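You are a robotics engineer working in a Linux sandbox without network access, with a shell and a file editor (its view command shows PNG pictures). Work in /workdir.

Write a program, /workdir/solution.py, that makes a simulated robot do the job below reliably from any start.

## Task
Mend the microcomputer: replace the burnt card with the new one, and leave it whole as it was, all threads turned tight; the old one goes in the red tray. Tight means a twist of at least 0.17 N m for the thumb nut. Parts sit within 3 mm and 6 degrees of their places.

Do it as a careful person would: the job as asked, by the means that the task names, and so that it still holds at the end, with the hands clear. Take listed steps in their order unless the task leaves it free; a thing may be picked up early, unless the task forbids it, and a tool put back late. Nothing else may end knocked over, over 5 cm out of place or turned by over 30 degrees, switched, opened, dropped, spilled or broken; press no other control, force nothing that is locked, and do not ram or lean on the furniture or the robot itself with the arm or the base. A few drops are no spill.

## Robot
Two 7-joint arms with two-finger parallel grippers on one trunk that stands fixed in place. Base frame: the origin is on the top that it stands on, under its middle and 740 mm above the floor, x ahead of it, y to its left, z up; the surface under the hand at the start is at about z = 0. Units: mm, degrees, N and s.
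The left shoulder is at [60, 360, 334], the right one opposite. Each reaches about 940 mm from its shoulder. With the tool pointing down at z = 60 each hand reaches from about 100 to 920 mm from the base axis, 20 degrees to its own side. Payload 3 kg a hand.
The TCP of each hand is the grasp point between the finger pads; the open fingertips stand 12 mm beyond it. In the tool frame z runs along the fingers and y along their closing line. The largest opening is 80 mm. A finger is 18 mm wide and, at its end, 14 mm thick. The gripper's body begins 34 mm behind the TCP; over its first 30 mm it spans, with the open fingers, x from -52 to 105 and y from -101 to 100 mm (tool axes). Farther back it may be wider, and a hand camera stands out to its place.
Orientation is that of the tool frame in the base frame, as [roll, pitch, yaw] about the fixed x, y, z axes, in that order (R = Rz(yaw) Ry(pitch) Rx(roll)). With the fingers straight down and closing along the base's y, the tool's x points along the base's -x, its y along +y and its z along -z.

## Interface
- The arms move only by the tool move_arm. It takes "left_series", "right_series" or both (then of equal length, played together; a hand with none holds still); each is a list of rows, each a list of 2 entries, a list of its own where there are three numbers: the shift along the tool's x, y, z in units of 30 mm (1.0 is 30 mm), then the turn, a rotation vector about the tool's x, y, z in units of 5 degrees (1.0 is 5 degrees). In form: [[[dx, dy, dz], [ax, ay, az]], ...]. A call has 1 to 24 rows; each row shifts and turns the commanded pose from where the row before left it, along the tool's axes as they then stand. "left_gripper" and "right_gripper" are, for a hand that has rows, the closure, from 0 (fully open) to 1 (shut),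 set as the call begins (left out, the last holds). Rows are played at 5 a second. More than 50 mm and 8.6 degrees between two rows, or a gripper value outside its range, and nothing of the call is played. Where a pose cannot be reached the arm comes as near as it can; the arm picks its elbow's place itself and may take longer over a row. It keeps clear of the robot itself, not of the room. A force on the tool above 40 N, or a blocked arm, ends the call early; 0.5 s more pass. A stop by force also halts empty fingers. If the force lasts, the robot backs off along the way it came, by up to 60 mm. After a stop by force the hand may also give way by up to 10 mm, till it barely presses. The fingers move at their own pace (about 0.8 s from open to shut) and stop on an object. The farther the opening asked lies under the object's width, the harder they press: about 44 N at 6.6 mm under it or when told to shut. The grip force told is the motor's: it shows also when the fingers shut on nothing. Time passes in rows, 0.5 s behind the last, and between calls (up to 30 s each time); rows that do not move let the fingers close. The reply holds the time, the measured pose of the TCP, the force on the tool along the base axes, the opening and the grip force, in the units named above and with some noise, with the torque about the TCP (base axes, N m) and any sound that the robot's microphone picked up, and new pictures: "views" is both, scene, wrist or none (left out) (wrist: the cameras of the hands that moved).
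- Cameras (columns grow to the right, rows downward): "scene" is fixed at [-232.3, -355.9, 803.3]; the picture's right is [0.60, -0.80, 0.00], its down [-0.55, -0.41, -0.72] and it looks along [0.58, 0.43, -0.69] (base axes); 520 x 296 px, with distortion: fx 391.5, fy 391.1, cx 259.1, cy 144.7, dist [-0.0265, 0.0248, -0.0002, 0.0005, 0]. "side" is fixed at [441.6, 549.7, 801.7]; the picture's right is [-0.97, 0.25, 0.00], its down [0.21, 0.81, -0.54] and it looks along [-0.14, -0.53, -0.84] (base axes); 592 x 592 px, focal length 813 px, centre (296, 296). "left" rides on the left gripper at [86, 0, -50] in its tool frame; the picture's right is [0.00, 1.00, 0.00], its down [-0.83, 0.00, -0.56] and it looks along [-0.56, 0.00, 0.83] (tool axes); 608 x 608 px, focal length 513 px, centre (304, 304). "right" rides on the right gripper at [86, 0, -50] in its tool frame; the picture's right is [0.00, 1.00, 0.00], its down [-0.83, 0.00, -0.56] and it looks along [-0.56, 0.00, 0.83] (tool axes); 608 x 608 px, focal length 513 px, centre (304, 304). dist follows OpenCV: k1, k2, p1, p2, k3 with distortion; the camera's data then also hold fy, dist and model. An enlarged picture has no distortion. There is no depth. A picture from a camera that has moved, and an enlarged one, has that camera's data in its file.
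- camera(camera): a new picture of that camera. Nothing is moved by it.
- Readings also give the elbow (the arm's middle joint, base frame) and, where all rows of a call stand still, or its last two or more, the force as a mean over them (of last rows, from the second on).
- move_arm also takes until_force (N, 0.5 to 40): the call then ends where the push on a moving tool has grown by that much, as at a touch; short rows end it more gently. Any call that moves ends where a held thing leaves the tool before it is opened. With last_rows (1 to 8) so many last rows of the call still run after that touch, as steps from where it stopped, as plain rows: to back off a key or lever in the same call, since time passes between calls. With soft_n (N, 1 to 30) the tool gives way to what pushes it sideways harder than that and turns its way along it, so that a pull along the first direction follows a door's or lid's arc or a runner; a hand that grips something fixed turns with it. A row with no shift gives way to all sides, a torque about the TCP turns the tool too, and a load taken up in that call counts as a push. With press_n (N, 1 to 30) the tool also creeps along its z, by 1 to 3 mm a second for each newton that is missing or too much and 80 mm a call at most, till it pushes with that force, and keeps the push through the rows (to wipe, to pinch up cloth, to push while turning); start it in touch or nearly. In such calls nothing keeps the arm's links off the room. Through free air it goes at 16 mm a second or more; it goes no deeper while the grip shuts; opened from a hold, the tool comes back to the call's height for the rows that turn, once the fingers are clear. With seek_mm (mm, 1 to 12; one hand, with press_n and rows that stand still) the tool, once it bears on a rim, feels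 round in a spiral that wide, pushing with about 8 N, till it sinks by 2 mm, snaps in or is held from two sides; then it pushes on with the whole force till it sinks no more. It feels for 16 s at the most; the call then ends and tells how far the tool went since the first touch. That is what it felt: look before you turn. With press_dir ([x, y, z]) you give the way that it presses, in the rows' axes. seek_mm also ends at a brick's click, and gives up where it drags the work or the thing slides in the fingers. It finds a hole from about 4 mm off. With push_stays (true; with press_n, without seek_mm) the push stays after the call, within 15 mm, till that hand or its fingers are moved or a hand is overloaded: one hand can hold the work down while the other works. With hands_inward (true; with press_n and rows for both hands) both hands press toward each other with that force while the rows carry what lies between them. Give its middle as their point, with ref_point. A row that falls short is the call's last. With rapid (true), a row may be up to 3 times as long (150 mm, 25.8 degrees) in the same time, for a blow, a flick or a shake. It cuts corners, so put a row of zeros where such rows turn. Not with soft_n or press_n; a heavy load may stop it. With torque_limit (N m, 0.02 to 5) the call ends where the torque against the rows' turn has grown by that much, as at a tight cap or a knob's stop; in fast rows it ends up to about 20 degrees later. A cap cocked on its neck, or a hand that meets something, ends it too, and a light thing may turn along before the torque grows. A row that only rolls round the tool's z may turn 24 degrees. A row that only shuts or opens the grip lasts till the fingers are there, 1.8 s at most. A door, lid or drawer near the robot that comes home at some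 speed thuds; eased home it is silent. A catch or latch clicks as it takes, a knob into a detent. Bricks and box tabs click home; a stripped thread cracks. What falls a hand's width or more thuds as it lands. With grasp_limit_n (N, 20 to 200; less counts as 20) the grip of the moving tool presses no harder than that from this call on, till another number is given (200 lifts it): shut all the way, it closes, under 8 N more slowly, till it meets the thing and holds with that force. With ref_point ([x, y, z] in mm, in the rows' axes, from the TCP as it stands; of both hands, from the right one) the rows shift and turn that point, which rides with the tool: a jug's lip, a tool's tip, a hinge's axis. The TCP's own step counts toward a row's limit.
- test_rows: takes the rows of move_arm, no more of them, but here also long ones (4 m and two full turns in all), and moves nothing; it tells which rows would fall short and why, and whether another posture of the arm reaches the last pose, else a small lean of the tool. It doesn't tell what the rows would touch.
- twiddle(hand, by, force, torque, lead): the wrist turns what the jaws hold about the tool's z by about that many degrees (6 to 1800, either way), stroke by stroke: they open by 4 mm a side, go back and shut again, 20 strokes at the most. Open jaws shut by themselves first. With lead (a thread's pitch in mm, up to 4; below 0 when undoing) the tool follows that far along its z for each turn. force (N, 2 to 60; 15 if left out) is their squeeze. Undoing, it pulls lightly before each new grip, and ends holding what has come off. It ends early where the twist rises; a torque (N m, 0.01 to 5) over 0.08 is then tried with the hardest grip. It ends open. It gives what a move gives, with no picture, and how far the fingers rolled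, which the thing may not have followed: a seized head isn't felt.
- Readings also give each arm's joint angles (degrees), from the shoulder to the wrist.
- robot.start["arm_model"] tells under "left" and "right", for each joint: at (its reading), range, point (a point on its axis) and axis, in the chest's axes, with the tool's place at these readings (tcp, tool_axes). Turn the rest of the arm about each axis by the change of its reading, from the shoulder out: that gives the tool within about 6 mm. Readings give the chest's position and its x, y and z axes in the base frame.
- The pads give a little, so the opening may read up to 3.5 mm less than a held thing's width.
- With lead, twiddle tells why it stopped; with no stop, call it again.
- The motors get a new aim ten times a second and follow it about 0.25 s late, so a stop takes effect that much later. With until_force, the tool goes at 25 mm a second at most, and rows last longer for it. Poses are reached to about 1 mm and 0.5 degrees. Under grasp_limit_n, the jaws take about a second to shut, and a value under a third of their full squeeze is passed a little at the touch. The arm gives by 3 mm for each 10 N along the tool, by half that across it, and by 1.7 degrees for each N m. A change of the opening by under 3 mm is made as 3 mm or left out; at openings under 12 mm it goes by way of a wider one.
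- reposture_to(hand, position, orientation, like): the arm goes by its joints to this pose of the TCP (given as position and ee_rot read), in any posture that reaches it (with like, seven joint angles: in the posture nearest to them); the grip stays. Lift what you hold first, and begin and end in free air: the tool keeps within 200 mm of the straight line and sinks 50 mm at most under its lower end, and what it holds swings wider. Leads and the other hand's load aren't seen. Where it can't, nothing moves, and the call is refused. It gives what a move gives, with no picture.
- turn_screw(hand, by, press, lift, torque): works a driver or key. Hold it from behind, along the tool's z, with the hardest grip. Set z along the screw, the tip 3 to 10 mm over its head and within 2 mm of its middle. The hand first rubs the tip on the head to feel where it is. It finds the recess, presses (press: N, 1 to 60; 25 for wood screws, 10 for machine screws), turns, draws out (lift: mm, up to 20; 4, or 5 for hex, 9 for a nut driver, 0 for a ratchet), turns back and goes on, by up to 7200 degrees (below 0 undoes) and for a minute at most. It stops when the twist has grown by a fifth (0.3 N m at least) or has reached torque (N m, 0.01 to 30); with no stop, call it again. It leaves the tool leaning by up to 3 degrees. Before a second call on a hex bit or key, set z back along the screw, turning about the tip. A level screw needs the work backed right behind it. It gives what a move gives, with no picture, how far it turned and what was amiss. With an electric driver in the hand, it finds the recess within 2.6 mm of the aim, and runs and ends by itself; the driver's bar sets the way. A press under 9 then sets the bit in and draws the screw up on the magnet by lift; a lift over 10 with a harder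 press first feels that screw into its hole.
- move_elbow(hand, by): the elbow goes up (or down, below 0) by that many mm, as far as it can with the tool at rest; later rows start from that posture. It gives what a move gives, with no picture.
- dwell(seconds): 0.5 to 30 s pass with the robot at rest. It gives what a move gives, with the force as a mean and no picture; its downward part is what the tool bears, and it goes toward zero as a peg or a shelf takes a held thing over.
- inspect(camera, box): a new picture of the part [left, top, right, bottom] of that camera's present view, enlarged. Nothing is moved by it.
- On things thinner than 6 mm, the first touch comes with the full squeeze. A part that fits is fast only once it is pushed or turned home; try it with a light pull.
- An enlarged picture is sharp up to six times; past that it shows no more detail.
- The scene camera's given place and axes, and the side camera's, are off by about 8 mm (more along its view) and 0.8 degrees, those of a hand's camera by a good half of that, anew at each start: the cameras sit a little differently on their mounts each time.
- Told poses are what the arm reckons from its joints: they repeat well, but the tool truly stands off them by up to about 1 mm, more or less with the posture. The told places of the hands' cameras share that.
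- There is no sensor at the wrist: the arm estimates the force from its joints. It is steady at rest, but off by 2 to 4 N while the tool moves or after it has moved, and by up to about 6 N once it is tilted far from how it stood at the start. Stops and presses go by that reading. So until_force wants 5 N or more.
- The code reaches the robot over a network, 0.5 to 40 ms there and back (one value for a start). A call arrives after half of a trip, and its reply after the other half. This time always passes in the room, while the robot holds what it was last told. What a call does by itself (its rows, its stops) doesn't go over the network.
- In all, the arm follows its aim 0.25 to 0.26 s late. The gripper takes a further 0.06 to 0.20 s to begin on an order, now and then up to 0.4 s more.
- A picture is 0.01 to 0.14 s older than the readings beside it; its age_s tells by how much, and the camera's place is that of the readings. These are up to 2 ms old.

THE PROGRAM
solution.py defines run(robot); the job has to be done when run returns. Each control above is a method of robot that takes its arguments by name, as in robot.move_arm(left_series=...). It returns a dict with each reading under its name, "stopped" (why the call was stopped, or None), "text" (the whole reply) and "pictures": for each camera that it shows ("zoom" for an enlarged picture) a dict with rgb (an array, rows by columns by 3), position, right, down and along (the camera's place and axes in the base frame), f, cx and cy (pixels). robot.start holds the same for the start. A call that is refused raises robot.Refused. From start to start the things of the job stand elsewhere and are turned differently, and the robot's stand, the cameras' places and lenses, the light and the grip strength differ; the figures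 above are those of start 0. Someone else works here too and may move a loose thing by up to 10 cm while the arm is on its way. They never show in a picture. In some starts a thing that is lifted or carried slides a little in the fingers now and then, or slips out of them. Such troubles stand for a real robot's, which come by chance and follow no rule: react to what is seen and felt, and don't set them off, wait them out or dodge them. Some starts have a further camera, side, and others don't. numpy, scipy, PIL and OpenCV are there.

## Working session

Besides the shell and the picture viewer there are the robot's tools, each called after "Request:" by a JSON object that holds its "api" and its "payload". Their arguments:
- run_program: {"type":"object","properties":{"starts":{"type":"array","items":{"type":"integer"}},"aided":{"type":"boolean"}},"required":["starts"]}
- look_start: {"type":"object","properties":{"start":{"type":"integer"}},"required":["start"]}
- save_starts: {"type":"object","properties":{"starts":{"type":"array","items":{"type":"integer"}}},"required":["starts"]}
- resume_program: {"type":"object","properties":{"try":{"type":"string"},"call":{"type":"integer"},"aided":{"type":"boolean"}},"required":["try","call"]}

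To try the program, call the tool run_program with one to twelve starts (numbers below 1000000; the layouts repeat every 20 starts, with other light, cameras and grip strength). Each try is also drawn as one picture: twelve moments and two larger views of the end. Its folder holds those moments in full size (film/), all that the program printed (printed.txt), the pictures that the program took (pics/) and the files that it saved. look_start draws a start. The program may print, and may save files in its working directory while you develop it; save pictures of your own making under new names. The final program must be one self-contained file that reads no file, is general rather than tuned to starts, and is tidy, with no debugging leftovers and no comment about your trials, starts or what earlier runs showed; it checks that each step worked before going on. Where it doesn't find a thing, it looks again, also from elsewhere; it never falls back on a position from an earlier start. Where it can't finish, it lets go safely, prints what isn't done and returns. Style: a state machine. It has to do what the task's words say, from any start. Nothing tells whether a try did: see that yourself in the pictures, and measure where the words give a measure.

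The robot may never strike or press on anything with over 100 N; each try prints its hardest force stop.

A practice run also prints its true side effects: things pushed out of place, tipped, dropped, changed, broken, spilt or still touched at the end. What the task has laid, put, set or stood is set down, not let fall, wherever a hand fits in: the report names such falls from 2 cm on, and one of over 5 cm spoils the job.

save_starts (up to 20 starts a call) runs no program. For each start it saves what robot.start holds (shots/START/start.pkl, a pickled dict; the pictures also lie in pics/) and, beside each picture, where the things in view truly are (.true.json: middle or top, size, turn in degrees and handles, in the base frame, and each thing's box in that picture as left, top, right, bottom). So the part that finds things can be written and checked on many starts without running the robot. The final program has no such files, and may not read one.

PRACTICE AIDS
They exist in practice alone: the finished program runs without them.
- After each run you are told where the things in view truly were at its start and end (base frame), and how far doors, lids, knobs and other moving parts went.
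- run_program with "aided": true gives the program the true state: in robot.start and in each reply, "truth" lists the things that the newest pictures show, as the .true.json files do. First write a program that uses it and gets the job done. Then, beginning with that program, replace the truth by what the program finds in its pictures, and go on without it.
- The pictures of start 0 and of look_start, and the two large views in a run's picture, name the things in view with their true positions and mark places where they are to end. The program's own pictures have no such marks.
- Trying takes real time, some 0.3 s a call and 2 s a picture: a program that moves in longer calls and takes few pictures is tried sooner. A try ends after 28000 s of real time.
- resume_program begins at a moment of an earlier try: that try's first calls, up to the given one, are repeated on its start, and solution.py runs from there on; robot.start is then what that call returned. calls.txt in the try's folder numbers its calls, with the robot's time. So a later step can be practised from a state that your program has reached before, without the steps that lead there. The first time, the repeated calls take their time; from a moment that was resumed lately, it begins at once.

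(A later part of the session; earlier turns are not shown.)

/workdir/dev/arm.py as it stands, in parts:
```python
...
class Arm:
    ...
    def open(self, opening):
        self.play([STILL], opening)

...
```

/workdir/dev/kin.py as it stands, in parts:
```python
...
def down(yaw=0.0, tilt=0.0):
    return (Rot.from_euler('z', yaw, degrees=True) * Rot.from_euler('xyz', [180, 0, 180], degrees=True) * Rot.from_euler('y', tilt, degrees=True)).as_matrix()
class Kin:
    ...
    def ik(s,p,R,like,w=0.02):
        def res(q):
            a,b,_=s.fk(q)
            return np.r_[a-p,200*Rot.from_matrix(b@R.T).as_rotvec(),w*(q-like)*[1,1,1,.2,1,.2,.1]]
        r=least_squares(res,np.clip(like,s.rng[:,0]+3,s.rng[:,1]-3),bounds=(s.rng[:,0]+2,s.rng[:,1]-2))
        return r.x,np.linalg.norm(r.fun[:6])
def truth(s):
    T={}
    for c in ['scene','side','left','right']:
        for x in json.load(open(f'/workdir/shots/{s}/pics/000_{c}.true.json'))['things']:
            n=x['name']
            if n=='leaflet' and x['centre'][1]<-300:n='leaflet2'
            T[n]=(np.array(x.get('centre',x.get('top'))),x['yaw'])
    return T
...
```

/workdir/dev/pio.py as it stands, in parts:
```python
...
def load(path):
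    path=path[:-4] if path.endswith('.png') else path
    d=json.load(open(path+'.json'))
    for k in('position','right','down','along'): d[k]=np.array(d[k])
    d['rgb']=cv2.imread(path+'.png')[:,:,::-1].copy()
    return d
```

```bash
cd /workdir/dev; cat arm.py; cat room.py
```

```text
POINT_DOWN = turn('y', 180)
STILL = [[0, 0, 0], [0, 0, 0]]


class Trouble(Exception):
    """A step did not go as it should."""


def hand_pose(x, y, z, yaw=0.0, tilt=0.0):
    """Fingers down; at yaw 0 they close along y. A tilt of 34 makes the camera look straight down."""
    return pose((x, y, z), turn('z', yaw) @ POINT_DOWN @ turn('y', tilt))


def raised(T, by):
    return pose((0, 0, by)) @ T


class Arm:
    """One arm with its gripper and hand camera."""

    def __init__(self, robot, hand):
        self.robot, self.hand = robot, hand
        self.sense = 1 if hand == 'right' else -1
        self.shoulder = np.array([60.0, -360.0 * self.sense])
        self.mount = None
        self.read(robot.start)

    def read(self, reply):
        self.reply = reply
        self.T = pose(reply[self.hand + '_position'],
                      Rot.from_euler('xyz', reply[self.hand + '_ee_rot'], degrees=True).as_matrix())
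        self.force = np.array(reply[self.hand + '_wrist_force'], float)
        self.twist = reply[self.hand + '_ft_torque'][2]
        self.width = reply[self.hand + '_width']
        trace(self)
        return reply

    @property
    def z(self):
        return self.T[2, 3]

    def bearing(self, p):
        """Direction and distance of a point from the shoulder's upright axis."""
        d = np.asarray(p)[..., :2] - self.shoulder
        return np.degrees(np.arctan2(d[..., 1], d[..., 0])), np.hypot(d[..., 0], d[..., 1])

    def roll_range(self, p):
        """The lowest and highest yaw that the wrist allows at a point."""
        middle = self.bearing(p)[0] + 45 * self.sense
        return middle - 140, middle + 140

    def heading(self, T):
        """The yaw of a tool pose, counted so that the wrist never has to pass its stop."""
        middle = np.mean(self.roll_range(T[:3, 3]))
        return middle + wrap(np.degrees(np.arctan2(-T[0, 1], T[1, 1])) - middle)

    def posture(self, T):
        """Joint angles for a tool pose with the elbow uppermost."""
        upper, fore = 326.6, 392.8
        wrist = carry(T, (0, 0, -207))
        direction, radius = self.bearing(wrist)
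        out, up = radius - 88, wrist[2] - 334
        span = np.clip(np.hypot(out, up), 100, upper + fore - 1)
        lift = np.degrees(np.arctan2(out, up) - np.arccos((upper ** 2 + span ** 2 - fore ** 2) / (2 * upper * span))) - 14.6
        bend = 206.7 - np.degrees(np.arccos((upper ** 2 + fore ** 2 - span ** 2) / (2 * upper * fore)))
        return [self.sense * direction, lift, 0, bend, 0, 180 - lift - bend, self.sense * (direction - self.heading(T))]

    def rows_to(self, goal, step):
        """Rows along the straight line to a pose."""
        ends = (self.T, goal)
        yaws = [self.heading(T) for T in ends]
        leans = [turn('z', -yaw) @ T[:3, :3] for yaw, T in zip(yaws, ends)]
        lean = Rot.from_matrix(leans[0].T @ leans[1]).as_rotvec()
        angle = abs(yaws[1] - yaws[0]) + np.degrees(np.linalg.norm(lean))
        count = int(np.ceil(max(np.linalg.norm(goal[:3, 3] - self.T[:3, 3]) / step, angle / 8.4, 1)))
        rows, last = [], self.T
        for s in np.arange(1, count + 1) / count:
            T = pose((1 - s) * self.T[:3, 3] + s * goal[:3, 3],
                     turn('z', (1 - s) * yaws[0] + s * yaws[1]) @ leans[0] @ Rot.from_rotvec(s * lean).as_matrix())
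            change = inv(last) @ T
            rows.append([(change[:3, 3] / 30).tolist(),
                         (Rot.from_matrix(change[:3, :3]).as_rotvec(degrees=True) / 5).tolist()])
            last = T
        return rows

    def play(self, rows, opening=None, **options):
        """Plays rows. Returns why they were stopped, or None."""
        if opening is not None:
            options[self.hand + '_gripper'] = float(1 - opening / 80)
        for first in range(0, len(rows), 24):
            self.read(self.robot.move_arm(**{self.hand + '_series': rows[first:first + 24]}, **options))
            if self.reply['stopped']:
                break
        return self.reply['stopped']

    def go(self, goal, step=45.0, **options):
        """Moves through free air."""
        stopped = self.play(self.rows_to(goal, step), **options)
        if stopped or np.linalg.norm(self.T[:3, 3] - goal[:3, 3]) > 8:
            raise Trouble(f'the {self.hand} hand did not get where it was sent')

    def settle(self, goal, within=0.25):
        """Takes out what the joints' friction leaves of a move."""
        for _ in range(3):
            if np.linalg.norm(self.T[:3, 3] - goal[:3, 3]) < within:
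                break
            self.go(goal)

    def feel(self, goal, force=6.0, step=2.0):
        """Moves slowly toward a pose. True if something stopped the hand on the way."""
        return bool(self.play(self.rows_to(goal, step), until_force=force))

    def rise(self, z, step=45.0):
        if self.z < z - 1:
            self.go(raised(self.T, z - self.z), step)

    def swing(self, goal):
        """Moves by the joints, high over everything, into the posture with the elbow uppermost."""
        self.read(self.robot.reposture_to(
            hand=self.hand, position=goal[:3, 3].tolist(), like=[float(q) for q in self.posture(goal)],
            orientation=Rot.from_matrix(goal[:3, :3]).as_euler('xyz', degrees=True).tolist()))

    def round_shoulder(self, direction, radius, z=400.0):
        x, y = self.shoulder + radius * turn('z', direction * self.sense)[:2, 0]
        return hand_pose(x, y, z, direction * self.sense)

    def roll(self, degrees, **options):
        """Turns about the fingers' axis, clockwise from above. Returns why it stopped, or None."""
        count = int(np.ceil(abs(degrees) / 23.9))
        return self.play([[[0, 0, 0], [0, 0, degrees / count / 5]]] * count, **options)

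    def open(self, opening):
        self.play([STILL], opening)

    def shut(self, force):
        self.play([STILL], 0, grasp_limit_n=force)

    def look(self):
        return View(self.robot.camera(camera=self.hand)['pictures'][self.hand], self.mount)

    def stand_by(self):
        """Swings the arm out to its own side, out of the other's way."""
        self.rise(380)
        self.swing(self.round_shoulder(0, 380))
        self.swing(self.round_shoulder(-85, 480))

    def step_in(self):
        self.swing(self.round_shoulder(0, 380))


def block(xs, ys, zs, step=12.0):
    """Points that fill a box given by three (low, high) pairs."""
    axes = [np.linspace(low, high, int(np.ceil((high - low) / step)) + 1) for low, high in (xs, ys, zs)]
    return np.stack(np.meshgrid(*axes, indexing='ij'), -1).reshape(-1, 3)


HAND_BODY = np.vstack([block((-52, 52), (-101, 101), (-34, -34), 18), block((60, 105), (-22, 22), (-34, -34), 15)])


def hues(view):
    """Red against blue and green against both, as logarithms: these hardly change in shadow."""
    r, g, b = np.moveaxis(np.log(cv2.GaussianBlur(view.rgb, (0, 0), 1.2) + 2), -1, 0)
    return np.dstack([r - b, 2 * g - r - b])


def clear_of_fingers(view, points):
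    """True where the open fingers do not hide a point."""
    uv = view.project(points)
    return view.shows(uv, 2) & ((uv[..., 1] < 440) | (np.abs(uv[..., 0] - 304) < 140))


class Room:
    """Heights of what stands on the bench, on a grid; what was not seen to be bare top counts as tall."""
    CELL = 4.0
    CORNER = np.array([-60.0, -620.0])
    SHAPE = (190, 350)

    def __init__(self, views, cage):
        self.xy = self.CORNER + self.CELL * np.stack(np.indices(self.SHAPE), -1)
        floor = np.dstack([self.xy, np.zeros(self.SHAPE)])
        seen = np.array([clear_of_fingers(v, floor) for v in views])
        warm, green = np.moveaxis([v.sample(hues(v), v.project(floor)) for v in views], -1, 0)
        plain = seen & (np.abs(green - np.median(green[seen])) < 0.3)
        mat, wood = np.percentile(warm[plain], (6, 80))
        bare = plain & ((np.abs(warm - mat) < 0.16) | (np.abs(warm - wood - 0.14) < 0.33))
        blocked = cv2.morphologyEx((~bare.any(0)).astype(np.uint8), cv2.MORPH_OPEN, np.ones((3, 3)))
        self.fixed = np.where(seen.any(0), 130.0 * blocked, 400.0)
        self.add_leaflet(blocked * seen.any(0), 1 - blocked)
        for centre, radius in (((-20, 0), 50), ((60, 360), 100), ((60, -360), 100)):
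            self.fixed[np.linalg.norm(self.xy - centre, axis=-1) < radius] = 400
        self.things, self.grown = {}, {}

    def add_leaflet(self, blocked, bare):
        """Finds the leaning board of the leaflet, the one tall thing near the work, as a wedge."""
        steps = self.CELL * np.arange(-70, 71)
        grid = np.stack(np.meshgrid(steps, steps, indexing='ij'), -1)
        evidence = cv2.copyMakeBorder(np.float32(blocked) - bare, 70, 70, 70, 70, cv2.BORDER_CONSTANT)
        best = (0, None)
        for yaw in range(-40, 41, 2):
            depth, along = np.moveaxis(grid @ turn('z', yaw)[:2, :2], -1, 0)
            board = (depth >= 0) & (depth < 60) & (np.abs(along) < 210)
            around = (depth > -30) & (depth < 60) & (np.abs(along) < 240)
            score = cv2.matchTemplate(evidence, np.float32(2 * board) - around, cv2.TM_CCORR) / around.sum()
            cell = np.unravel_index(score.argmax(), score.shape)
            if score[cell] > best[0]:
                best = (score[cell], upright(*self.xy[cell], 0, yaw))
        self.leaflet = best
        if best[0] > 0.6:
            depth, along = self.local(best[1])
            wedge = (depth > -12) & (np.abs(along) < 215)
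            self.fixed[wedge] = np.where(depth > 200, 400, np.clip(2 * depth + 15, 0, 270))[wedge]

    def local(self, T):
        return np.moveaxis((self.xy - T[:2, 3]) @ T[:2, :2], -1, 0)

    def covered(self, T, half):
        x, y = self.local(T)
        return (np.abs(x) <= half[0]) & (np.abs(y) <= half[1])

    def place(self, name, T, half, height):
        """Notes where a known thing stands now. The first time, it takes the place of its blot in the map."""
        if name not in self.things:
            self.fixed[self.covered(T, np.add(half, 20)) & (self.fixed == 130)] = 0
        self.things[name] = self.covered(T, half) * height
        self.grown = {}

    def gap(self, points, margin=10):
        """How far each set of points (..., n, 3) stays above what stands within `margin` of it."""
        if margin not in self.grown:
            size = 2 * round(margin / self.CELL) + 1
            self.grown[margin] = cv2.dilate(np.max([self.fixed, *self.things.values()], 0),
                                            cv2.getStructuringElement(cv2.MORPH_ELLIPSE, (size, size)))
        cells = np.round((points[..., :2] - self.CORNER) / self.CELL).astype(int)
        i, j = np.moveaxis(np.clip(cells, 0, np.subtract(self.SHAPE, 1)), -1, 0)
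        return np.min(points[..., 2] - self.grown[margin][i, j], -1)

    def free_spot(self, arm, outline, height, near):
        """The tool pose at which the arm can best set down a thing with this outline (tool frame), or None."""
        places = self.xy[::3, ::3].reshape(-1, 2)
        radius, other = arm.bearing(places)[1], np.linalg.norm(places - arm.shoulder * [1, -1], axis=1)
        strain = np.maximum(radius - 680, 0) + np.maximum(330 - radius, 0) + np.maximum(290 - other, 0)
        keep = (radius > 305) & (radius < 745) & (other > 220)
        keep &= self.gap(np.c_[places, np.zeros(len(places))][:, None], 30) > -1
        places, strain, best = places[keep], strain[keep], (np.inf, None)
        shift = np.c_[places, np.zeros(len(places))][:, None]
        for yaw in range(0, 360, 15):
            T = hand_pose(0, 0, height, yaw)
            body, thing = carry(T, HAND_BODY) + shift, carry(T, outline) * [1, 1, 0] + shift
            ease = sum((self.gap(body, margin) > 8) & (self.gap(thing, margin + 8) > -1) for margin in (10, 18, 30))
            roll = np.abs(wrap(yaw - np.mean(arm.roll_range(places), 0)))
            cost = np.linalg.norm(places - near, axis=1) - 70 * ease + 0.2 * roll + 2 * strain
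            cost[(ease == 0) | (roll > 125)] = np.inf
            if cost.min(initial=np.inf) < best[0]:
                best = (cost.min(), hand_pose(*places[cost.argmin()], height, yaw))
        return best[1]

    def crossing_height(self, arm, goal, load):
        """The lowest height at which the hand and its load (tool frame) can go straight to a pose, or None."""
        share = np.linspace(0, 1, 30)
        places = np.outer(1 - share, arm.T[:2, 3]) + np.outer(share, goal[:2, 3])
        yaws = (1 - share) * arm.heading(arm.T) + share * arm.heading(goal)
        points = np.array([carry(hand_pose(*p, 0, yaw), np.vstack([HAND_BODY, load])) for p, yaw in zip(places, yaws)])
        height = 12 - self.gap(points).min()
        inner = min(arm.bearing(places[[0, -1]])[1].min() - 3, 320)
        return height if height < 260 and arm.bearing(places)[1].min() > inner else None
```

```bash
cd /workdir/dev; cat dbg.py; cat e8.py; cat build.sh; cat lib.py
```

```text
import pickle as _pickle, time as _time
_LOG = open('log.txt', 'w', buffering=1)
_N = [0]
TRUE = {}
np.set_printoptions(precision=2, suppress=True, linewidth=200)


def note(*a):
    print(*a, file=_LOG)


def show(T):
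    if T is None: return 'None'
    return '[%.2f %.2f %.2f | %.2f %.2f %.2f]' % (*T[:3, 3], *Rot.from_matrix(T[:3, :3]).as_euler('xyz', degrees=True))


def absorb(r):
    for t in r.get('truth', []):
        n = t['name']
        if n == 'leaflet' and t['centre'][1] < -300: continue
        if n == 'thumb nut': continue
        TRUE[n] = t
    if any(t['name'] == 'thumb nut' for t in r.get('truth', [])):
        TRUE['nuts'] = [(t['centre'], t['yaw'], t['tilt']) for t in r['truth'] if t['name'] == 'thumb nut']


def trace(arm):
    r, h = arm.reply, arm.hand
    absorb(r)
    extra = [l for l in r['text'].split('\n') if l.strip() and not l.startswith(('left_', 'right_', 'chest', 't:')) and 'allow a turn' not in l]
    import sys
    f = sys._getframe(2); names = []
    while f and f.f_code.co_name != 'run' and len(names) < 4:
        if f.f_code.co_name != 'play': names.append(f.f_code.co_name)
        f = f.f_back
    note('  #%d t%.1f %s %s p[%.1f %.1f %.1f] y%.1f F%s T%s w%.1f g%.0f q%s' % (_N[0], r['t'], h[0].upper(), '<'.join(names), *arm.T[:3, 3], arm.heading(arm.T),
         arm.force.round(1).tolist(), r[h + '_ft_torque'], arm.width, r[h + '_grasp_force'], [int(q) for q in r[h + '_joint angles']]), ' | '.join(extra)[:400])


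class Counted:
    def __init__(s, robot, n0=0):
        s._r = robot; s.start = robot.start; s.Refused = robot.Refused; _N[0] = n0
    def __getattr__(s, k):
        f = getattr(s._r, k)
        def g(**kw):
            _N[0] += 1
            r = f(**kw)
            absorb(r)
            if k in ('camera', 'inspect'): note('  #%d picture' % _N[0], kw)
            return r
        return g


def true(*names):
    for n in names:
        t = TRUE.get(n)
        note('    TRUE', n, t if n == 'nuts' or t is None else (t.get('centre', t.get('top')), t.get('yaw'), t.get('tilt'), t.get('foot_top_z')))


def save(job, tag):
    d = {k: v for k, v in job.__dict__.items() if k not in ('robot', 'left', 'right', 'busy', 'room')}
    d['_mounts'] = (job.left.mount, job.right.mount); d['_busy'] = job.busy.hand; d['_call'] = _N[0]
    d['_room'] = {k: v for k, v in job.room.__dict__.items() if k != 'grown'}
    import zlib
    open('state_%s.bin' % tag, 'wb').write(zlib.compress(_pickle.dumps(d)))
    note('SAVED', tag, _N[0])


def restore(job, blob):
    import zlib, base64
    d = _pickle.loads(zlib.decompress(base64.b64decode(blob)))
    job.left.mount, job.right.mount = d.pop('_mounts'); job.busy = getattr(job, d.pop('_busy')); _N[0] = d.pop('_call')
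    job.room = Room.__new__(Room); job.room.__dict__.update(d.pop('_room')); job.room.grown = {}
    job.__dict__.update(d)


def guarded(f):
    import traceback
    try:
        f()
    except Exception as e:
        note(traceback.format_exc()); print('FAILED', repr(e))


FINGERS = block((-9, 9), (-34, 34), (12, 12))
LID_LOAD = block((-82, 82), (-45, 45), (17, 17))
NUT_LOAD = block((-12, 12), (-34, 34), (16, 16))


class Job:
    def __init__(self, robot):
        self.robot = robot
        self.left, self.right = Arm(robot, 'left'), Arm(robot, 'right')
        self.busy = None

    def use(self, arm):
        if self.busy is not arm:
            self.busy.stand_by(); arm.step_in(); self.busy = arm
        return arm

    def fly(self, arm, goal, **options):
        arm.rise(330)
        arm.swing(raised(goal, 330 - goal[2, 3]))
        arm.go(goal, **options)

    def move(self, arm, goal, load=FINGERS, step=45.0, **options):
        height = self.room.crossing_height(arm, goal, load)
        note('crossing', height, show(goal))
        if height is None or arm.z > 320:
            return self.fly(arm, goal, **options)
        arm.rise(height, step)
        over = raised(goal, max(0, height - goal[2, 3]))
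        arm.go(over, step, **options)
        if over[2, 3] > goal[2, 3] + 1:
            arm.go(goal, step)

    def survey(self):
        L, R = self.left, self.right
        L.rise(400); R.stand_by(); self.busy = L
        pictures = []
        for x, y in ((430, 450), (320, 140), (300, -110)):
            L.swing(hand_pose(x, y, 430, 0, 34)); pictures.append(L.look())
        score, self.cage = spot_lid(pictures[1], (230, 15), 150, [105], np.arange(-90, 90, 3.))
        self.calib(L)
        for v in pictures: v.T = v.told @ L.mount
        self.room = Room(pictures, self.cage)
        self.room.place('cage', self.cage, (54, 84), 128)
        t = TRUE['new card']; self.card = upright(*t['centre'], t['yaw'] + 90)
        self.room.place('stand', self.card, (42, 24), 76)
        t = TRUE['red tray']; self.tray = upright(*t.get('centre', t.get('top')), t['yaw'])
        self.room.place('tray', self.tray, (58, 58), 26)

    def calib(self, A):
        x, y = self.cage[:2, 3]
        self.fly(A, hand_pose(x, y, 220, 90 * A.sense))
        views = [A.look()]
        for by in (90, -180):
            A.roll(by * A.sense); views.append(A.look())
        A.roll(90 * A.sense)
        A.mount, self.cage = calibrate(views, self.cage)
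        note('mount', show(A.mount), 'lid', show(self.cage)); true('cage lid', 'nuts')

    def see_lid(self, A):
        T, share = fit([A.look()], lid_model, self.cage, (3, 3, 0, 0, 0, 2), (12, 6, 3, 2))
        note('lid', show(T), round(share, 2)); true('cage lid', 'nuts')
        self.cage = T

    def undo(self, A, side):
        x, y, _ = carry(self.cage, (0, side * 72, 0))
        lo, hi = A.roll_range((x, y))
        A.go(hand_pose(x, y, 165, A.sense * 90), opening=34)
        self.see_lid(A)
        x, y, _ = carry(self.cage, (0, side * 72, 0))
        A.roll(A.sense * 90 - lo)
        A.go(hand_pose(x, y, 135, lo))
        A.go(hand_pose(x, y, 120, lo), 8); A.look()
        for k in range(12):
            A.shut(30)
            A.roll(-(hi - lo))
            if k >= 5 and not A.feel(raised(A.T, 5), 5, 1):
                break
            A.open(32)
            A.roll(hi - lo)
            A.go(hand_pose(x, y, 120 + (k + 1) * (hi - lo) / 360, lo))
        A.rise(145, 10); A.roll((hi - lo) / 2); A.look(); true('cage lid', 'nuts')

    def put(self, A, name, load, half, z, opening):
        spot = self.room.free_spot(A, load, z, A.T[:2, 3])
        note('spot', show(spot))
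        self.move(A, raised(spot, 30), load, 25); A.look(); true('cage lid', 'nuts')
        A.go(raised(spot, 5), 20)
        A.feel(raised(spot, -5), 5, 1.5)
        A.open(opening)
        A.go(raised(A.T, 40), 15); A.look(); true('cage lid', 'nuts')
        self.room.place(name, spot, half, 25)
        return spot

    def rest(self):
        L, R = self.left, self.right
        x, y = self.cage[:2, 3]; yaw = yaw_of(self.cage)
        L.go(hand_pose(x, y + 14, 195, yaw - 90), 10); L.look(); true('burnt card')
        t = self.tray[:2, 3]
        L.go(hand_pose(t[0], t[1] + 30, 240, -90)); L.look()
        th = 55; Y = -170
        d = turn('z', Y)[:2, :2] @ [-1, 0]
        p = t + d * (35 - 71.4 * np.sin(np.radians(th)))
        goal = hand_pose(*p, 4 + 71.4 * np.cos(np.radians(th)), Y, th)
        note(self.robot.test_rows(left_series=L.rows_to(raised(goal, 100), 1000)))
        L.go(raised(goal, 110)); L.go(raised(goal, 8), 15); L.look()
        L.feel(raised(goal, -4), 5, 1); L.look(); true('burnt card')
        L.open(50); L.look(); true('burnt card', 'red tray')
        L.go(raised(L.T, 110), 20); L.look(); true('burnt card', 'red tray')
        L.go(hand_pose(t[0], t[1] + 60, 220, -90)); L.look()
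        self.use(R)
        self.fly(R, hand_pose(x, y + 14, 220, 90), opening=52); R.look()
        R.go(hand_pose(x, y + 14, 160, 90)); R.look()
        R.roll(90); R.look(); R.roll(-90)
        cx, cy = self.card[:2, 3]; cyaw = yaw_of(self.card) + 90
        R.go(hand_pose(cx, cy, 170, cyaw)); R.look()
        R.go(hand_pose(cx, cy, 110, cyaw)); R.look()
        R.go(hand_pose(cx, cy, 84, cyaw), 10)
        R.feel(hand_pose(cx, cy, 70, cyaw), 5, 1.5)
        R.go(raised(R.T, 1)); R.shut(60); R.look(); true('new card')
        R.go(raised(R.T, 50), 10); R.look(); true('new card')
        R.go(raised(R.T, 75)); R.go(hand_pose(x, y + 14, 200, yaw + 90)); R.look(); true('new card')
        R.go(hand_pose(x, y + 14, 150, yaw + 90), 15); R.look(); true('new card')
        save(self, 'b')
        R.feel(hand_pose(x, y + 14, 98, yaw + 90), 6, 2); R.look(); true('new card')
        for k in range(8):
            R.play(R.rows_to(raised(R.T, -2), 1) + [STILL] * 2); R.look(); true('new card')
            if R.force[2] > 25: break
        R.open(52); R.go(raised(R.T, 60), 15); R.look(); true('new card', 'card cage')
        self.use(L)
        self.fly(L, raised(self.spotLid, 120), opening=34); L.look(); true('cage lid')
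        L.go(raised(self.spotLid, 30)); L.look()
        L.go(raised(self.spotLid, 0), 10); L.shut(40)
        self.move(L, hand_pose(x, y, 150, yaw - 90), LID_LOAD, 25); L.look(); true('cage lid')
        L.go(hand_pose(x, y, 137, yaw - 90), 5); L.look()
        L.feel(hand_pose(x, y, 115, yaw - 90), 6, 1.5); L.look(); true('cage lid')
        L.open(34); L.go(raised(L.T, 50), 15); self.see_lid(L)
        self.move(L, raised(self.spotL, 80), opening=40); L.look()
        L.go(raised(self.spotL, 25)); L.look()
        L.go(self.spotL, 10); L.shut(30); L.look()
        x, y, _ = carry(self.cage, (0, -72, 0))
        lo, hi = L.roll_range((x, y))
        self.move(L, hand_pose(x, y, 150, -90), NUT_LOAD, 25); L.look()
        L.roll(-90 - hi); L.go(hand_pose(x, y, 135, hi), 5); L.look(); true('nuts')
        save(self, 'c')
        L.feel(hand_pose(x, y, 120, hi), 5, 1); L.look(); true('nuts')
        for k in range(10):
            stop = L.roll(hi - lo, torque_limit=0.25, **({'press_n': 5} if k == 0 else {})); L.look(); true('nuts', 'cage lid')
            if stop: break
            if k == 0: L.feel(raised(L.T, 5), 5, 1)
            z = L.z
            L.open(32); L.roll(lo - hi)
            L.go(hand_pose(x, y, z - 0.5, hi)); L.shut(44)
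        L.open(32)


def run(robot):
    job = Job(Counted(robot))
    restore(job, BLOB); _N[0] = 198
    guarded(job.rest)
#!/bin/bash
# build.sh main.py [state.bin]
cd /workdir/dev
P=$(cat parts)
cat vis.py dbg.py ${P#vis.py } $1 > ../solution.py
if [ -n "$2" ]; then echo "BLOB = '$(base64 -w0 $2)'" >> ../solution.py; fi
cd /tmp && python -m py_compile /workdir/solution.py
import glob,pickle,time
from pio import load
from mont import mont
src=''.join(open('/workdir/dev/'+f).read() for f in open('/workdir/dev/parts').read().split())
def trace(*a):pass
def note(*a):print(*a)
exec(compile(src,'parts','exec'))
np.set_printoptions(precision=2,suppress=True,linewidth=200)
def show(T):
    if T is None: return 'None'
    return '[%.2f %.2f %.2f | %.2f %.2f %.2f]' % (*T[:3, 3], *Rot.from_matrix(T[:3, :3]).as_euler('xyz', degrees=True))
class FakeRobot:
    start=pickle.load(open('/workdir/shots/0/start.pkl','rb'))
def pics(d,h): return [f for f in sorted(glob.glob(f'/workdir/runs/{d}/pics/*_{h}.png')) if '/000_' not in f]
```

View /workdir/runs/010_start20/film.png

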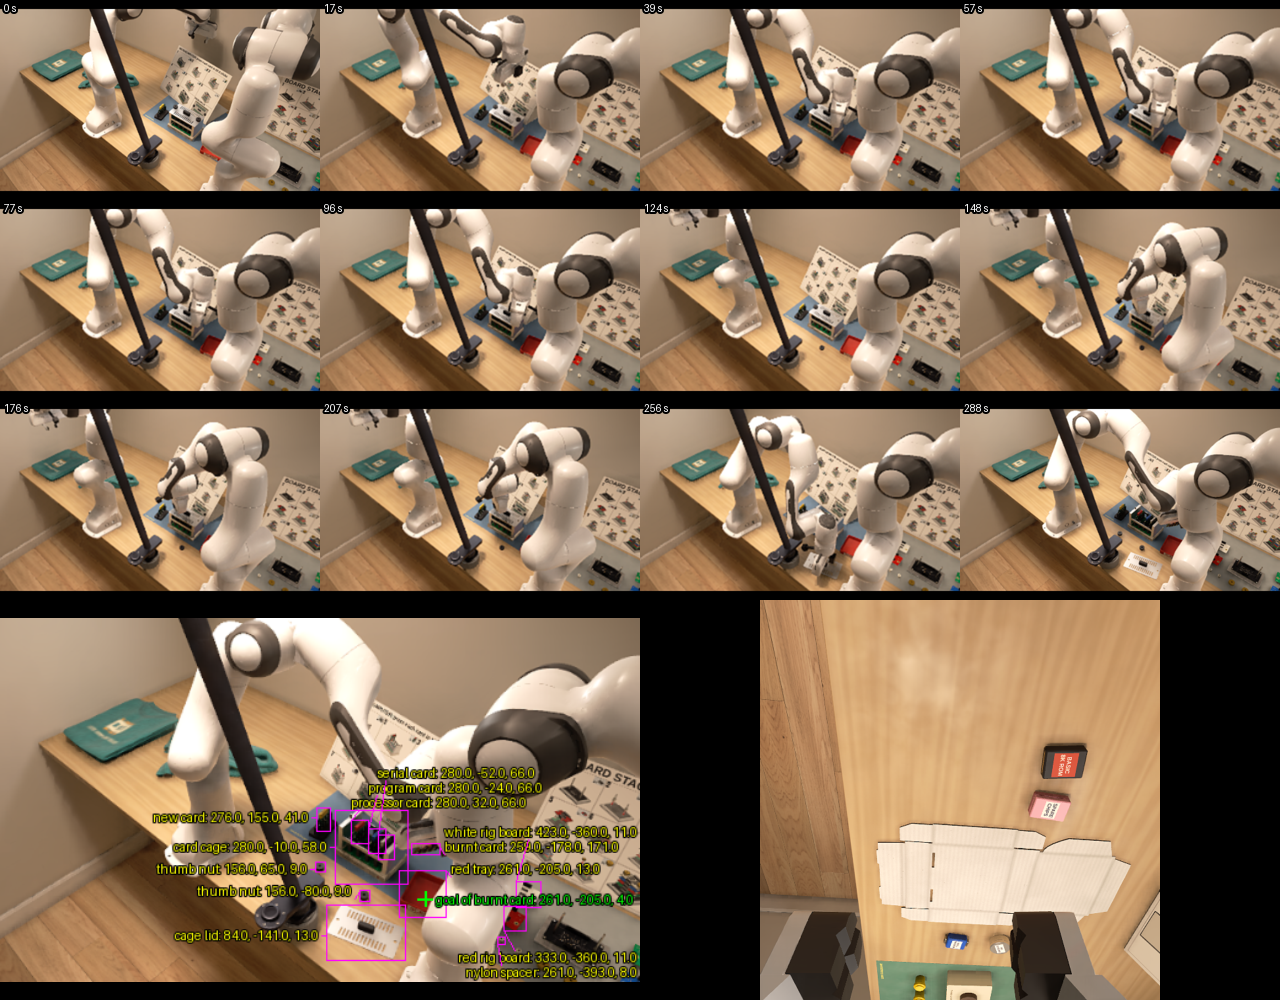

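```bash
cd /workdir/dev; cat kin.py | head -70; cat tools.py; cat mont.py; cat pio.py; cat e7.py | tail -50; python - <<'E'
import sys; sys.path.insert(0,'/workdir/dev')
from kin import truth
for l in range(20):
    t=truth(l)
    print(l, t if l==0 else '')
    break
E
```

```text
import numpy as np, pickle, json
from scipy.spatial.transform import Rotation as Rot
from scipy.optimize import least_squares
def down(yaw=0.0, tilt=0.0):
    return (Rot.from_euler('z', yaw, degrees=True) * Rot.from_euler('xyz', [180, 0, 180], degrees=True) * Rot.from_euler('y', tilt, degrees=True)).as_matrix()
class Kin:
    def __init__(s,start,hand):
        m=start['arm_model'][hand]
        s.at=np.array(m['at']);s.rng=np.array(m['range']);s.pt=np.array(m['point'])+start['chest position'];s.ax=np.array(m['axis'])
        s.ax/=np.linalg.norm(s.ax,axis=1)[:,None]
        s.tcp=np.array(m['tcp'])+start['chest position'];s.R=np.array(m['tool_axes']).T
    def fk(s,q):
        R=np.eye(3);t=np.zeros(3);pts=[]
        Rs=Rot.from_rotvec(s.ax*np.radians(q-s.at)[:,None]).as_matrix()
        for i in range(7):
            pts.append(R@s.pt[i]+t)
            t=t+R@(s.pt[i]-Rs[i]@s.pt[i]);R=R@Rs[i]
        return R@s.tcp+t,R@s.R,np.array(pts)
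    def ik(s,p,R,like,w=0.02):
        def res(q):
            a,b,_=s.fk(q)
            return np.r_[a-p,200*Rot.from_matrix(b@R.T).as_rotvec(),w*(q-like)*[1,1,1,.2,1,.2,.1]]
        r=least_squares(res,np.clip(like,s.rng[:,0]+3,s.rng[:,1]-3),bounds=(s.rng[:,0]+2,s.rng[:,1]-2))
        return r.x,np.linalg.norm(r.fun[:6])
def truth(s):
    T={}
    for c in ['scene','side','left','right']:
        for x in json.load(open(f'/workdir/shots/{s}/pics/000_{c}.true.json'))['things']:
            n=x['name']
            if n=='leaflet' and x['centre'][1]<-300:n='leaflet2'
            T[n]=(np.array(x.get('centre',x.get('top'))),x['yaw'])
    return T
if __name__=='__main__':
    np.set_printoptions(precision=0,suppress=True,linewidth=200)
    for s in range(20):
        st=pickle.load(open(f'/workdir/shots/{s}/start.pkl','rb'))
        K={h:Kin(st,h) for h in('left','right')}
        T=truth(s);c=T['cage lid'][0];n,ny=T['new card'];t=T['red tray'][0]
        like=np.array([25,0,30,145,0,35,0.])
        out=[]
        for h,p,yaw in [('right',[n[0],n[1],78],ny+180),('right',[n[0],n[1],78],ny+90),('left',[n[0],n[1],78],ny+90),('right',[c[0],c[1]-72,120],90),('right',[t[0],t[1],70],0)]:
            q,e=K[h].ik(np.array(p),down(yaw),like)
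            out.append(f'{q} {e:.0f}')
        print(s,' | '.join(out))
from vis import *
from pio import load
from mont import mont
import glob
np.set_printoptions(precision=2,suppress=True,linewidth=200)
def rect(view,T,u0,u1,v0,v1,res=0.1,gain=1.0,grid=5):
    """picture laid on plane z=0 of T; u right, v up"""
    us=np.arange(u0,u1,res)+res/2;vs=np.arange(v1,v0,-res)-res/2
    U,V=np.meshgrid(us,vs);P=carry(T,np.stack([U,V,0*U],-1))
    uv=view.project(P).astype('f4')
    im=cv2.remap(view.rgb,uv[...,0],uv[...,1],cv2.INTER_CUBIC)
    im=np.clip(255*(np.clip(im,0,255)/255)**(1/gain),0,255).astype(np.uint8)[:,:,::-1].copy()
    o=im.copy()
    for u in np.arange(np.ceil(u0/grid)*grid,u1,grid):
        x=int(round((u-u0)/res));cv2.line(o,(x,0),(x,9999),(255,255,0),1);cv2.putText(im,'%g'%u,(x+2,10),0,.35,(255,255,255))
    for v in np.arange(np.ceil(v0/grid)*grid,v1,grid):
        y=int(round((v1-v)/res));cv2.line(o,(0,y),(9999,y),(255,255,0),1);cv2.putText(im,'%g'%v,(1,y-2),0,.35,(255,255,255))
    return cv2.addWeighted(im,.75,o,.25,0)
def overlay(view,model,T,zoom=1,box=None,gain=1.3,matches=True):
    e=model(carry(inv(T),view.eye))
    uv=view.project(carry(T,e.points))
    if box is None: box=[0,0,view.rgb.shape[1],view.rgb.shape[0]]
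    if box=='auto':
        c=(uv.min(0)+uv.max(0))/2;h=min(300,(uv.max(0)-uv.min(0)).max()/2+25);c=np.clip(c,h,608-h);box=np.r_[c-h,c+h].astype(int);zoom=600/(2*h)
    im=view.rgb[box[1]:box[3],box[0]:box[2]]
    im=(255*(im/255)**(1/gain)).astype(np.uint8)[:,:,::-1]
    im=cv2.resize(im,None,fx=zoom,fy=zoom,interpolation=cv2.INTER_CUBIC)
    f=lambda p:tuple(np.round(((p+.5-box[:2])*zoom-.5)*16).astype(int))
    for p in uv:
        if np.abs(p).max()<3000: cv2.circle(im,f(p),14,(255,0,255),-1,cv2.LINE_AA,4)
    if matches:
        for p in match_edges(view,e,T,2)[1]: cv2.circle(im,f(p),11,(0,255,0),-1,cv2.LINE_AA,4)
    return im[::-1,::-1].copy()
def cal005(d,h):
    fl=[f for f in sorted(glob.glob(f'{d}/pics/*_left.png')) if '000_' not in f]
    sc,lid=spot_lid(View(load(fl[0])),(230,15),150,[105],np.arange(-90,90,3.))
    fs=fl[1:] if h=='left' else [f for f in sorted(glob.glob(f'{d}/pics/*_right.png')) if '000_' not in f]
    m,lid=calibrate([View(load(f)) for f in fs[:3]],lid)
    return m,lid,[View(load(f),m) for f in fs]
import sys,cv2,numpy as np,glob
def mont(files,out,cols=3,size=None,rot=False):
    ims=[]
    for f in files:
        im=cv2.imread(f) if isinstance(f,str) else f
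        if rot: im=im[::-1,::-1].copy()
        if size: im=cv2.resize(im,(size,size),interpolation=cv2.INTER_AREA)
        if isinstance(f,str): cv2.putText(im,f.split('/')[-1][:-4],(4,16),0,0.55,(0,255,255),1)
        ims.append(im)
    h=max(i.shape[0] for i in ims);w=max(i.shape[1] for i in ims)
    rows=(len(ims)+cols-1)//cols
    M=np.zeros((rows*h,cols*w,3),np.uint8)
    for k,i in enumerate(ims): M[k//cols*h:k//cols*h+i.shape[0],k%cols*w:k%cols*w+i.shape[1]]=i
    cv2.imwrite(out,M)
if __name__=='__main__':
    a=sys.argv[1:];cols=3;size=None;rot=False;out='/tmp/m.png'
    while a[0][0]=='-':
        k=a.pop(0)
        if k=='-c':cols=int(a.pop(0))
        if k=='-s':size=int(a.pop(0))
        if k=='-o':out=a.pop(0)
        if k=='-r':rot=True
    mont(a,out,cols,size,rot)
import json,cv2,numpy as np
def load(path):
    path=path[:-4] if path.endswith('.png') else path
    d=json.load(open(path+'.json'))
    for k in('position','right','down','along'): d[k]=np.array(d[k])
    d['rgb']=cv2.imread(path+'.png')[:,:,::-1].copy()
    return d
        for k in range(12):
            A.shut(30)
            A.roll(-(hi - lo))
            if k >= 5 and not A.feel(raised(A.T, 5), 5, 1):
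                break
            A.open(32)
            A.roll(hi - lo)
            A.go(hand_pose(x, y, 120 + (k + 1) * (hi - lo) / 360, lo))
        A.rise(145, 10); A.roll((hi - lo) / 2); A.look(); true('cage lid', 'nuts')

    def put(self, A, name, load, half, z, opening):
        spot = self.room.free_spot(A, load, z, A.T[:2, 3])
        note('spot', show(spot))
        self.move(A, raised(spot, 30), load, 25); A.look(); true('cage lid', 'nuts')
        A.go(raised(spot, 5), 20)
        A.feel(raised(spot, -5), 5, 1.5)
        A.open(opening)
        A.go(raised(A.T, 40), 15); A.look(); true('cage lid', 'nuts')
        self.room.place(name, spot, half, 25)
        return spot

    def all(self):
        L, R = self.left, self.right
        self.survey()
        self.undo(L, -1)
        self.spotL = self.put(L, 'nutL', NUT_LOAD, (14, 14), 15, 40)
        self.use(R); self.calib(R); self.undo(R, 1)
        self.spotR = self.put(R, 'nutR', NUT_LOAD, (14, 14), 15, 40)
        self.use(L)
        x, y = self.cage[:2, 3]
        self.fly(L, hand_pose(x, y, 170, -90), opening=34)
        self.see_lid(L); x, y = self.cage[:2, 3]; yaw = yaw_of(self.cage) - 90
        L.go(hand_pose(x, y, 135, yaw))
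        L.go(hand_pose(x, y, 120, yaw), 8); L.shut(40); L.look()
        L.feel(raised(L.T, 20), 8, 2); L.look(); true('cage lid')
        self.spotLid = self.put(L, 'lid', LID_LOAD, (82, 45), 17, 34)
        self.move(L, hand_pose(x, y + 14, 220, -90), opening=52); L.look(); true('burnt card', 'card cage')
        L.roll(-90); L.look(); L.roll(180); L.look(); L.roll(-90)
        L.go(hand_pose(x, y + 14, 160, yaw)); L.look()
        L.go(hand_pose(x, y + 14, 125, yaw)); L.look()
        save(self, 'a')
        L.go(hand_pose(x, y + 14, 108, yaw), 8)
        L.feel(hand_pose(x, y + 14, 95, yaw), 5, 1); L.look()
        L.go(raised(L.T, 1)); L.shut(60); L.look()
        for k in range(6):
            L.play(L.rows_to(raised(L.T, 2), 1) + [STILL] * 2); L.look(); true('burnt card', 'card cage')


def run(robot):
    guarded(Job(Counted(robot)).all)
0 {'cage lid': (array([280., -10., 115.]), -90.0), 'processor card': (array([280.,  32.,  66.]), -90.0), 'new card': (array([276., 155.,  41.]), -83.0), 'program card': (array([280., -24.,  66.]), -90.0), 'serial card': (array([280., -52.,  66.]), -90.0), 'thumb nut': (array([280., -82., 114.]), -90.0), 'burnt card': (array([280.,   4.,  66.]), -90.0), 'red tray': (array([ 260., -205.,    4.]), 100.0), 'leaflet': (array([511., 106., 133.]), -103.0), 'leaflet2': (array([ 640., -520.,  133.]), -90.0), 'red rig board': (array([ 333., -360.,   11.]), -93.0), 'rig base': (array([ 355., -520.,   48.]), -90.0), 'card stand': (array([276., 155.,  22.]), -83.0), 'nylon spacer': (array([ 257., -350.,    8.]), -90.0)}
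```

```bash
cd /workdir/dev; cat > /tmp/k2.py <<'E'
import sys; sys.path.insert(0,'/workdir/dev')
from kin import *
np.set_printoptions(precision=0,suppress=True,linewidth=220)
st=pickle.load(open('/workdir/shots/0/start.pkl','rb'))
print(st['arm_model']['left']['range']); print(st['arm_model']['right']['range'])
for s in range(20):
    st=pickle.load(open(f'/workdir/shots/{s}/start.pkl','rb'))
    K={h:Kin(st,h) for h in('left','right')}
    T=truth(s);c=T['cage lid'][0];n,ny=T['new card'];t,ty=T['red tray']
    out=[]
    for yaw in (-30,0,30):
        th=55
        d=-np.array([np.cos(np.radians(yaw)),np.sin(np.radians(yaw))])
        p=t[:2]+d*(35-71.4*np.sin(np.radians(th)))
        q,e=K['left'].ik(np.array([*p,45]),down(yaw,th),np.array([55,30,10,100,30,60,100.]))
        out.append(f'{q} {e:.0f}')
    print(s,'cage',c[:2],'card',n[:2],ny,'tray',t[:2],ty,'leaf',T['leaflet'][0][:2],T['leaflet'][1],' | '.join(out))
E
python /tmp/k2.py
```

```text
[[-164.0, 164.0], [-99.0, 99.0], [-164.0, 164.0], [6.0, 174.0], [-164.0, 164.0], [-33.0, 179.0], [-209.0, 119.0]]
[[-164.0, 164.0], [-99.0, 99.0], [-164.0, 164.0], [6.0, 174.0], [-164.0, 164.0], [-33.0, 179.0], [-209.0, 119.0]]
0 cage [280. -10.] card [276. 155.] -83.0 tray [ 260. -205.] 100.0 leaf [511. 106.] -103.0 [ 58.  72.   5.  50.  22. 107.  28.] 0 | [49. 54.  9. 84. 37. 80. 37.] 0 | [ 42.  43.  15. 108.  58.  55.  38.] 0
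1 cage [180.  40.] card [ 89. 186.] -96.0 tray [ 114. -157.] 69.0 leaf [444. 163.] -86.0 [61. 49. 11. 94. 25. 83. 28.] 0 | [ 52.  40.  16. 114.  45.  63.  32.] 0 | [ 47.  33.  21. 129.  76.  45.  26.] 0
2 cage [280.  90.] card [241. 236.] -92.0 tray [213. -75.] 79.0 leaf [616.  37.] -100.0 [ 55.  44.   5. 101.  21.  85.  18.] 0 | [ 47.  37.   7. 117.  40.  70.  24.] 0 | [ 41.  30.  10. 133.  66.  55.  23.] 0
3 cage [230. -10.] card [178. 128.] -95.0 tray [ 195. -215.] 98.0 leaf [570.  14.] -84.0 [61. 65.  7. 63. 23. 99. 30.] 0 | [52. 51. 12. 92. 39. 74. 38.] 0 | [ 45.  41.  19. 113.  63.  49.  37.] 0
4 cage [280. -10.] card [180. 170.] -76.0 tray [ 230. -189.] -110.0 leaf [525. 114.] -106.0 [58. 63.  5. 66. 22. 99. 27.] 0 | [49. 50. 10. 93. 38. 76. 35.] 0 | [ 43.  40.  16. 114.  61.  53.  35.] 0
5 cage [230. -10.] card [196. 158.] -74.0 tray [ 259. -207.] -56.0 leaf [544.   1.] -86.0 [ 58.  72.   5.  49.  22. 108.  29.] 0 | [49. 55.  9. 84. 37. 80. 37.] 0 | [ 42.  44.  15. 108.  58.  55.  38.] 0
6 cage [280. -10.] card [157. 144.] -77.0 tray [ 324. -213.] -89.0 leaf [602. -51.] -102.0 [ 49.  85.  25.  27.   2. 115.  33.] 18 | [47. 63.  7. 67. 34. 89. 39.] 0 | [40. 49. 12. 97. 53. 62. 42.] 0
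7 cage [280.  90.] card [156. 141.] -102.0 tray [249. -94.] 98.0 leaf [637.  73.] -92.0 [54. 49.  3. 91. 20. 90. 18.] 0 | [ 46.  41.   6. 109.  38.  75.  26.] 0 | [ 40.  33.  10. 126.  62.  57.  26.] 0
8 cage [230. -60.] card [139. 103.] -106.0 tray [ 206. -231.] 80.0 leaf [494. -38.] -104.0 [ 61.  71.   7.  52.  23. 104.  32.] 0 | [52. 54. 12. 87. 38. 76. 40.] 0 | [ 45.  44.  19. 109.  61.  50.  39.] 0
9 cage [180.  40.] card [198. 197.] -109.0 tray [ 161. -127.] 100.0 leaf [426.   8.] -94.0 [59. 48.  8. 96. 23. 85. 24.] 0 | [ 50.  39.  12. 114.  43.  67.  29.] 0 | [ 45.  32.  17. 131.  72.  50.  25.] 0
10 cage [280.  90.] card [144. 150.] -61.0 tray [174. -77.] 93.0 leaf [527. 119.] -86.0 [ 56.  42.   7. 106.  23.  82.  20.] 0 | [ 48.  35.   9. 122.  42.  67.  25.] 0 | [ 43.  28.  13. 136.  71.  53.  21.] 0
11 cage [280. -10.] card [309. 138.] -113.0 tray [ 306. -196.] -83.0 leaf [549.  -6.] -102.0 [ 52.  84.  16.  27.  11. 118.  31.] 1 | [47. 58.  7. 77. 35. 85. 37.] 0 | [ 40.  46.  12. 103.  55.  60.  39.] 0
12 cage [230.  40.] card [269. 215.] -66.0 tray [ 247. -162.] -180.0 leaf [501.  22.] -106.0 [57. 59.  4. 73. 21. 98. 24.] 0 | [48. 48.  8. 96. 38. 77. 33.] 0 | [ 41.  39.  14. 116.  61.  55.  33.] 0
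13 cage [280.  40.] card [292. 207.] -72.0 tray [ 332. -161.] -94.0 leaf [577. 145.] -71.0 [ 53.  73.   2.  46.  20. 112.  23.] 0 | [45. 56.  5. 80. 34. 87. 33.] 0 | [ 38.  44.  10. 105.  54.  63.  37.] 0
14 cage [230. -10.] card [145. 136.] -127.0 tray [ 290. -222.] -84.0 leaf [544. -53.] -77.0 [ 51.  85.  26.  27.   2. 115.  36.] 10 | [49. 60.  8. 73. 35. 85. 39.] 0 | [ 42.  47.  14. 101.  55.  58.  41.] 0
15 cage [180. -10.] card [128. 171.] -86.0 tray [ 140. -199.] 114.0 leaf [417. -26.] -72.0 [62. 57.  9. 79. 24. 90. 30.] 0 | [ 53.  46.  15. 103.  42.  67.  36.] 0 | [ 46.  38.  22. 121.  70.  45.  33.] 0
16 cage [280.  90.] card [152. 185.] -81.0 tray [ 326. -106.] -88.0 leaf [575. 127.] -108.0 [ 52.  59.   0.  72.  18. 101.  17.] 0 | [43. 49.  3. 93. 34. 83. 28.] 0 | [ 37.  39.   7. 114.  55.  63.  31.] 0
17 cage [230.  40.] card [313. 206.] -126.0 tray [ 305. -158.] -69.0 leaf [553.  69.] -94.0 [ 54.  66.   2.  59.  20. 105.  22.] 0 | [46. 53.  6. 87. 35. 83. 33.] 0 | [ 39.  42.  11. 109.  56.  61.  35.] 0
18 cage [230.  90.] card [102. 117.] -128.0 tray [ 263. -102.] 118.0 leaf [515. 185.] -85.0 [54. 52.  3. 87. 20. 93. 18.] 0 | [ 46.  43.   5. 105.  37.  76.  27.] 0 | [ 40.  34.   9. 123.  61.  58.  28.] 0
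19 cage [230.  90.] card [272. 271.] -87.0 tray [ 176. -107.] 90.0 leaf [517.  86.] -96.0 [57. 46.  7. 99. 23. 84. 22.] 0 | [ 49.  38.  10. 116.  42.  68.  27.] 0 | [ 44.  30.  15. 132.  71.  51.  24.] 0
```

```bash
cd /workdir/dev; sed -i 's/th = 55; Y = -170/th = 52; Y = -5/' e8.py; sed -i "s/note(self.robot.test_rows(left_series=L.rows_to(raised(goal, 100), 1000)))/note(self.robot.test_rows(left_series=L.rows_to(raised(goal, 100), 1000))['text'])/" e8.py; ./build.sh e8.py /workdir/runs/009_start20/state_a.bin
```

```text
(no output)
```

Request:
{"api": "resume_program", "payload": {"try": "009_start20", "call": 198, "aided": true}}

```text
start 20: the program ran to its end; ended at 448 s after 138 calls; force stops 0; side effects: none; picture: runs/011_start20/film.png
truly, at the start (base frame, mm): cage lid middle [280.0, -10.0, 115.0], turned -90.0 degrees; processor card middle [280.0, 32.0, 66.0], turned -90.0 degrees; new card middle [276.0, 155.0, 41.0], turned -83.0 degrees; program card middle [280.0, -24.0, 66.0], turned -90.0 degrees; serial card middle [280.0, -52.0, 66.0], turned -90.0 degrees; thumb nut middle [280.0, 62.0, 114.0], turned -90.0 degrees; thumb nut middle [280.0, -82.0, 114.0], turned -90.0 degrees; burnt card middle [280.0, 4.0, 66.0], turned -90.0 degrees; leaflet middle [511.0, 106.0, 133.0], turned -103.0 degrees; leaflet middle [640.0, -520.0, 133.0], turned -90.0 degrees; white rig board middle [423.0, -360.0, 11.0], turned -88.0 degrees
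truly, at the end (base frame, mm): cage lid middle [278.0, -12.0, 115.0], turned -90.0 degrees; processor card middle [279.0, 31.0, 66.0], turned -90.0 degrees; new card middle [279.0, 3.0, 67.0], turned -90.0 degrees; program card middle [279.0, -25.0, 66.0], turned -90.0 degrees; serial card middle [278.0, -53.0, 66.0], turned -90.0 degrees; thumb nut middle [156.0, 65.0, 9.0], turned 96.0 degrees; thumb nut middle [278.0, -83.0, 115.0], turned 93.0 degrees; burnt card middle [253.0, -205.0, 9.0], turned 178.0 degrees; red tray top [261.0, -205.0, 4.0], turned 100.0 degrees; card cage middle [279.0, -11.0, 58.0], turned -90.0 degrees; red tray middle [261.0, -205.0, 13.0], turned -80.0 degrees; card stand middle [276.0, 155.0, 22.0], turned -83.0 degrees; leaflet middle [511.0, 106.0, 133.0], turned -103.0 degrees; red rig board middle [333.0, -360.0, 11.0], turned -93.0 degrees; nylon spacer middle [261.0, -393.0, 8.0], turned -90.0 degrees; white rig board middle [423.0, -360.0, 11.0], turned -88.0 degrees
```

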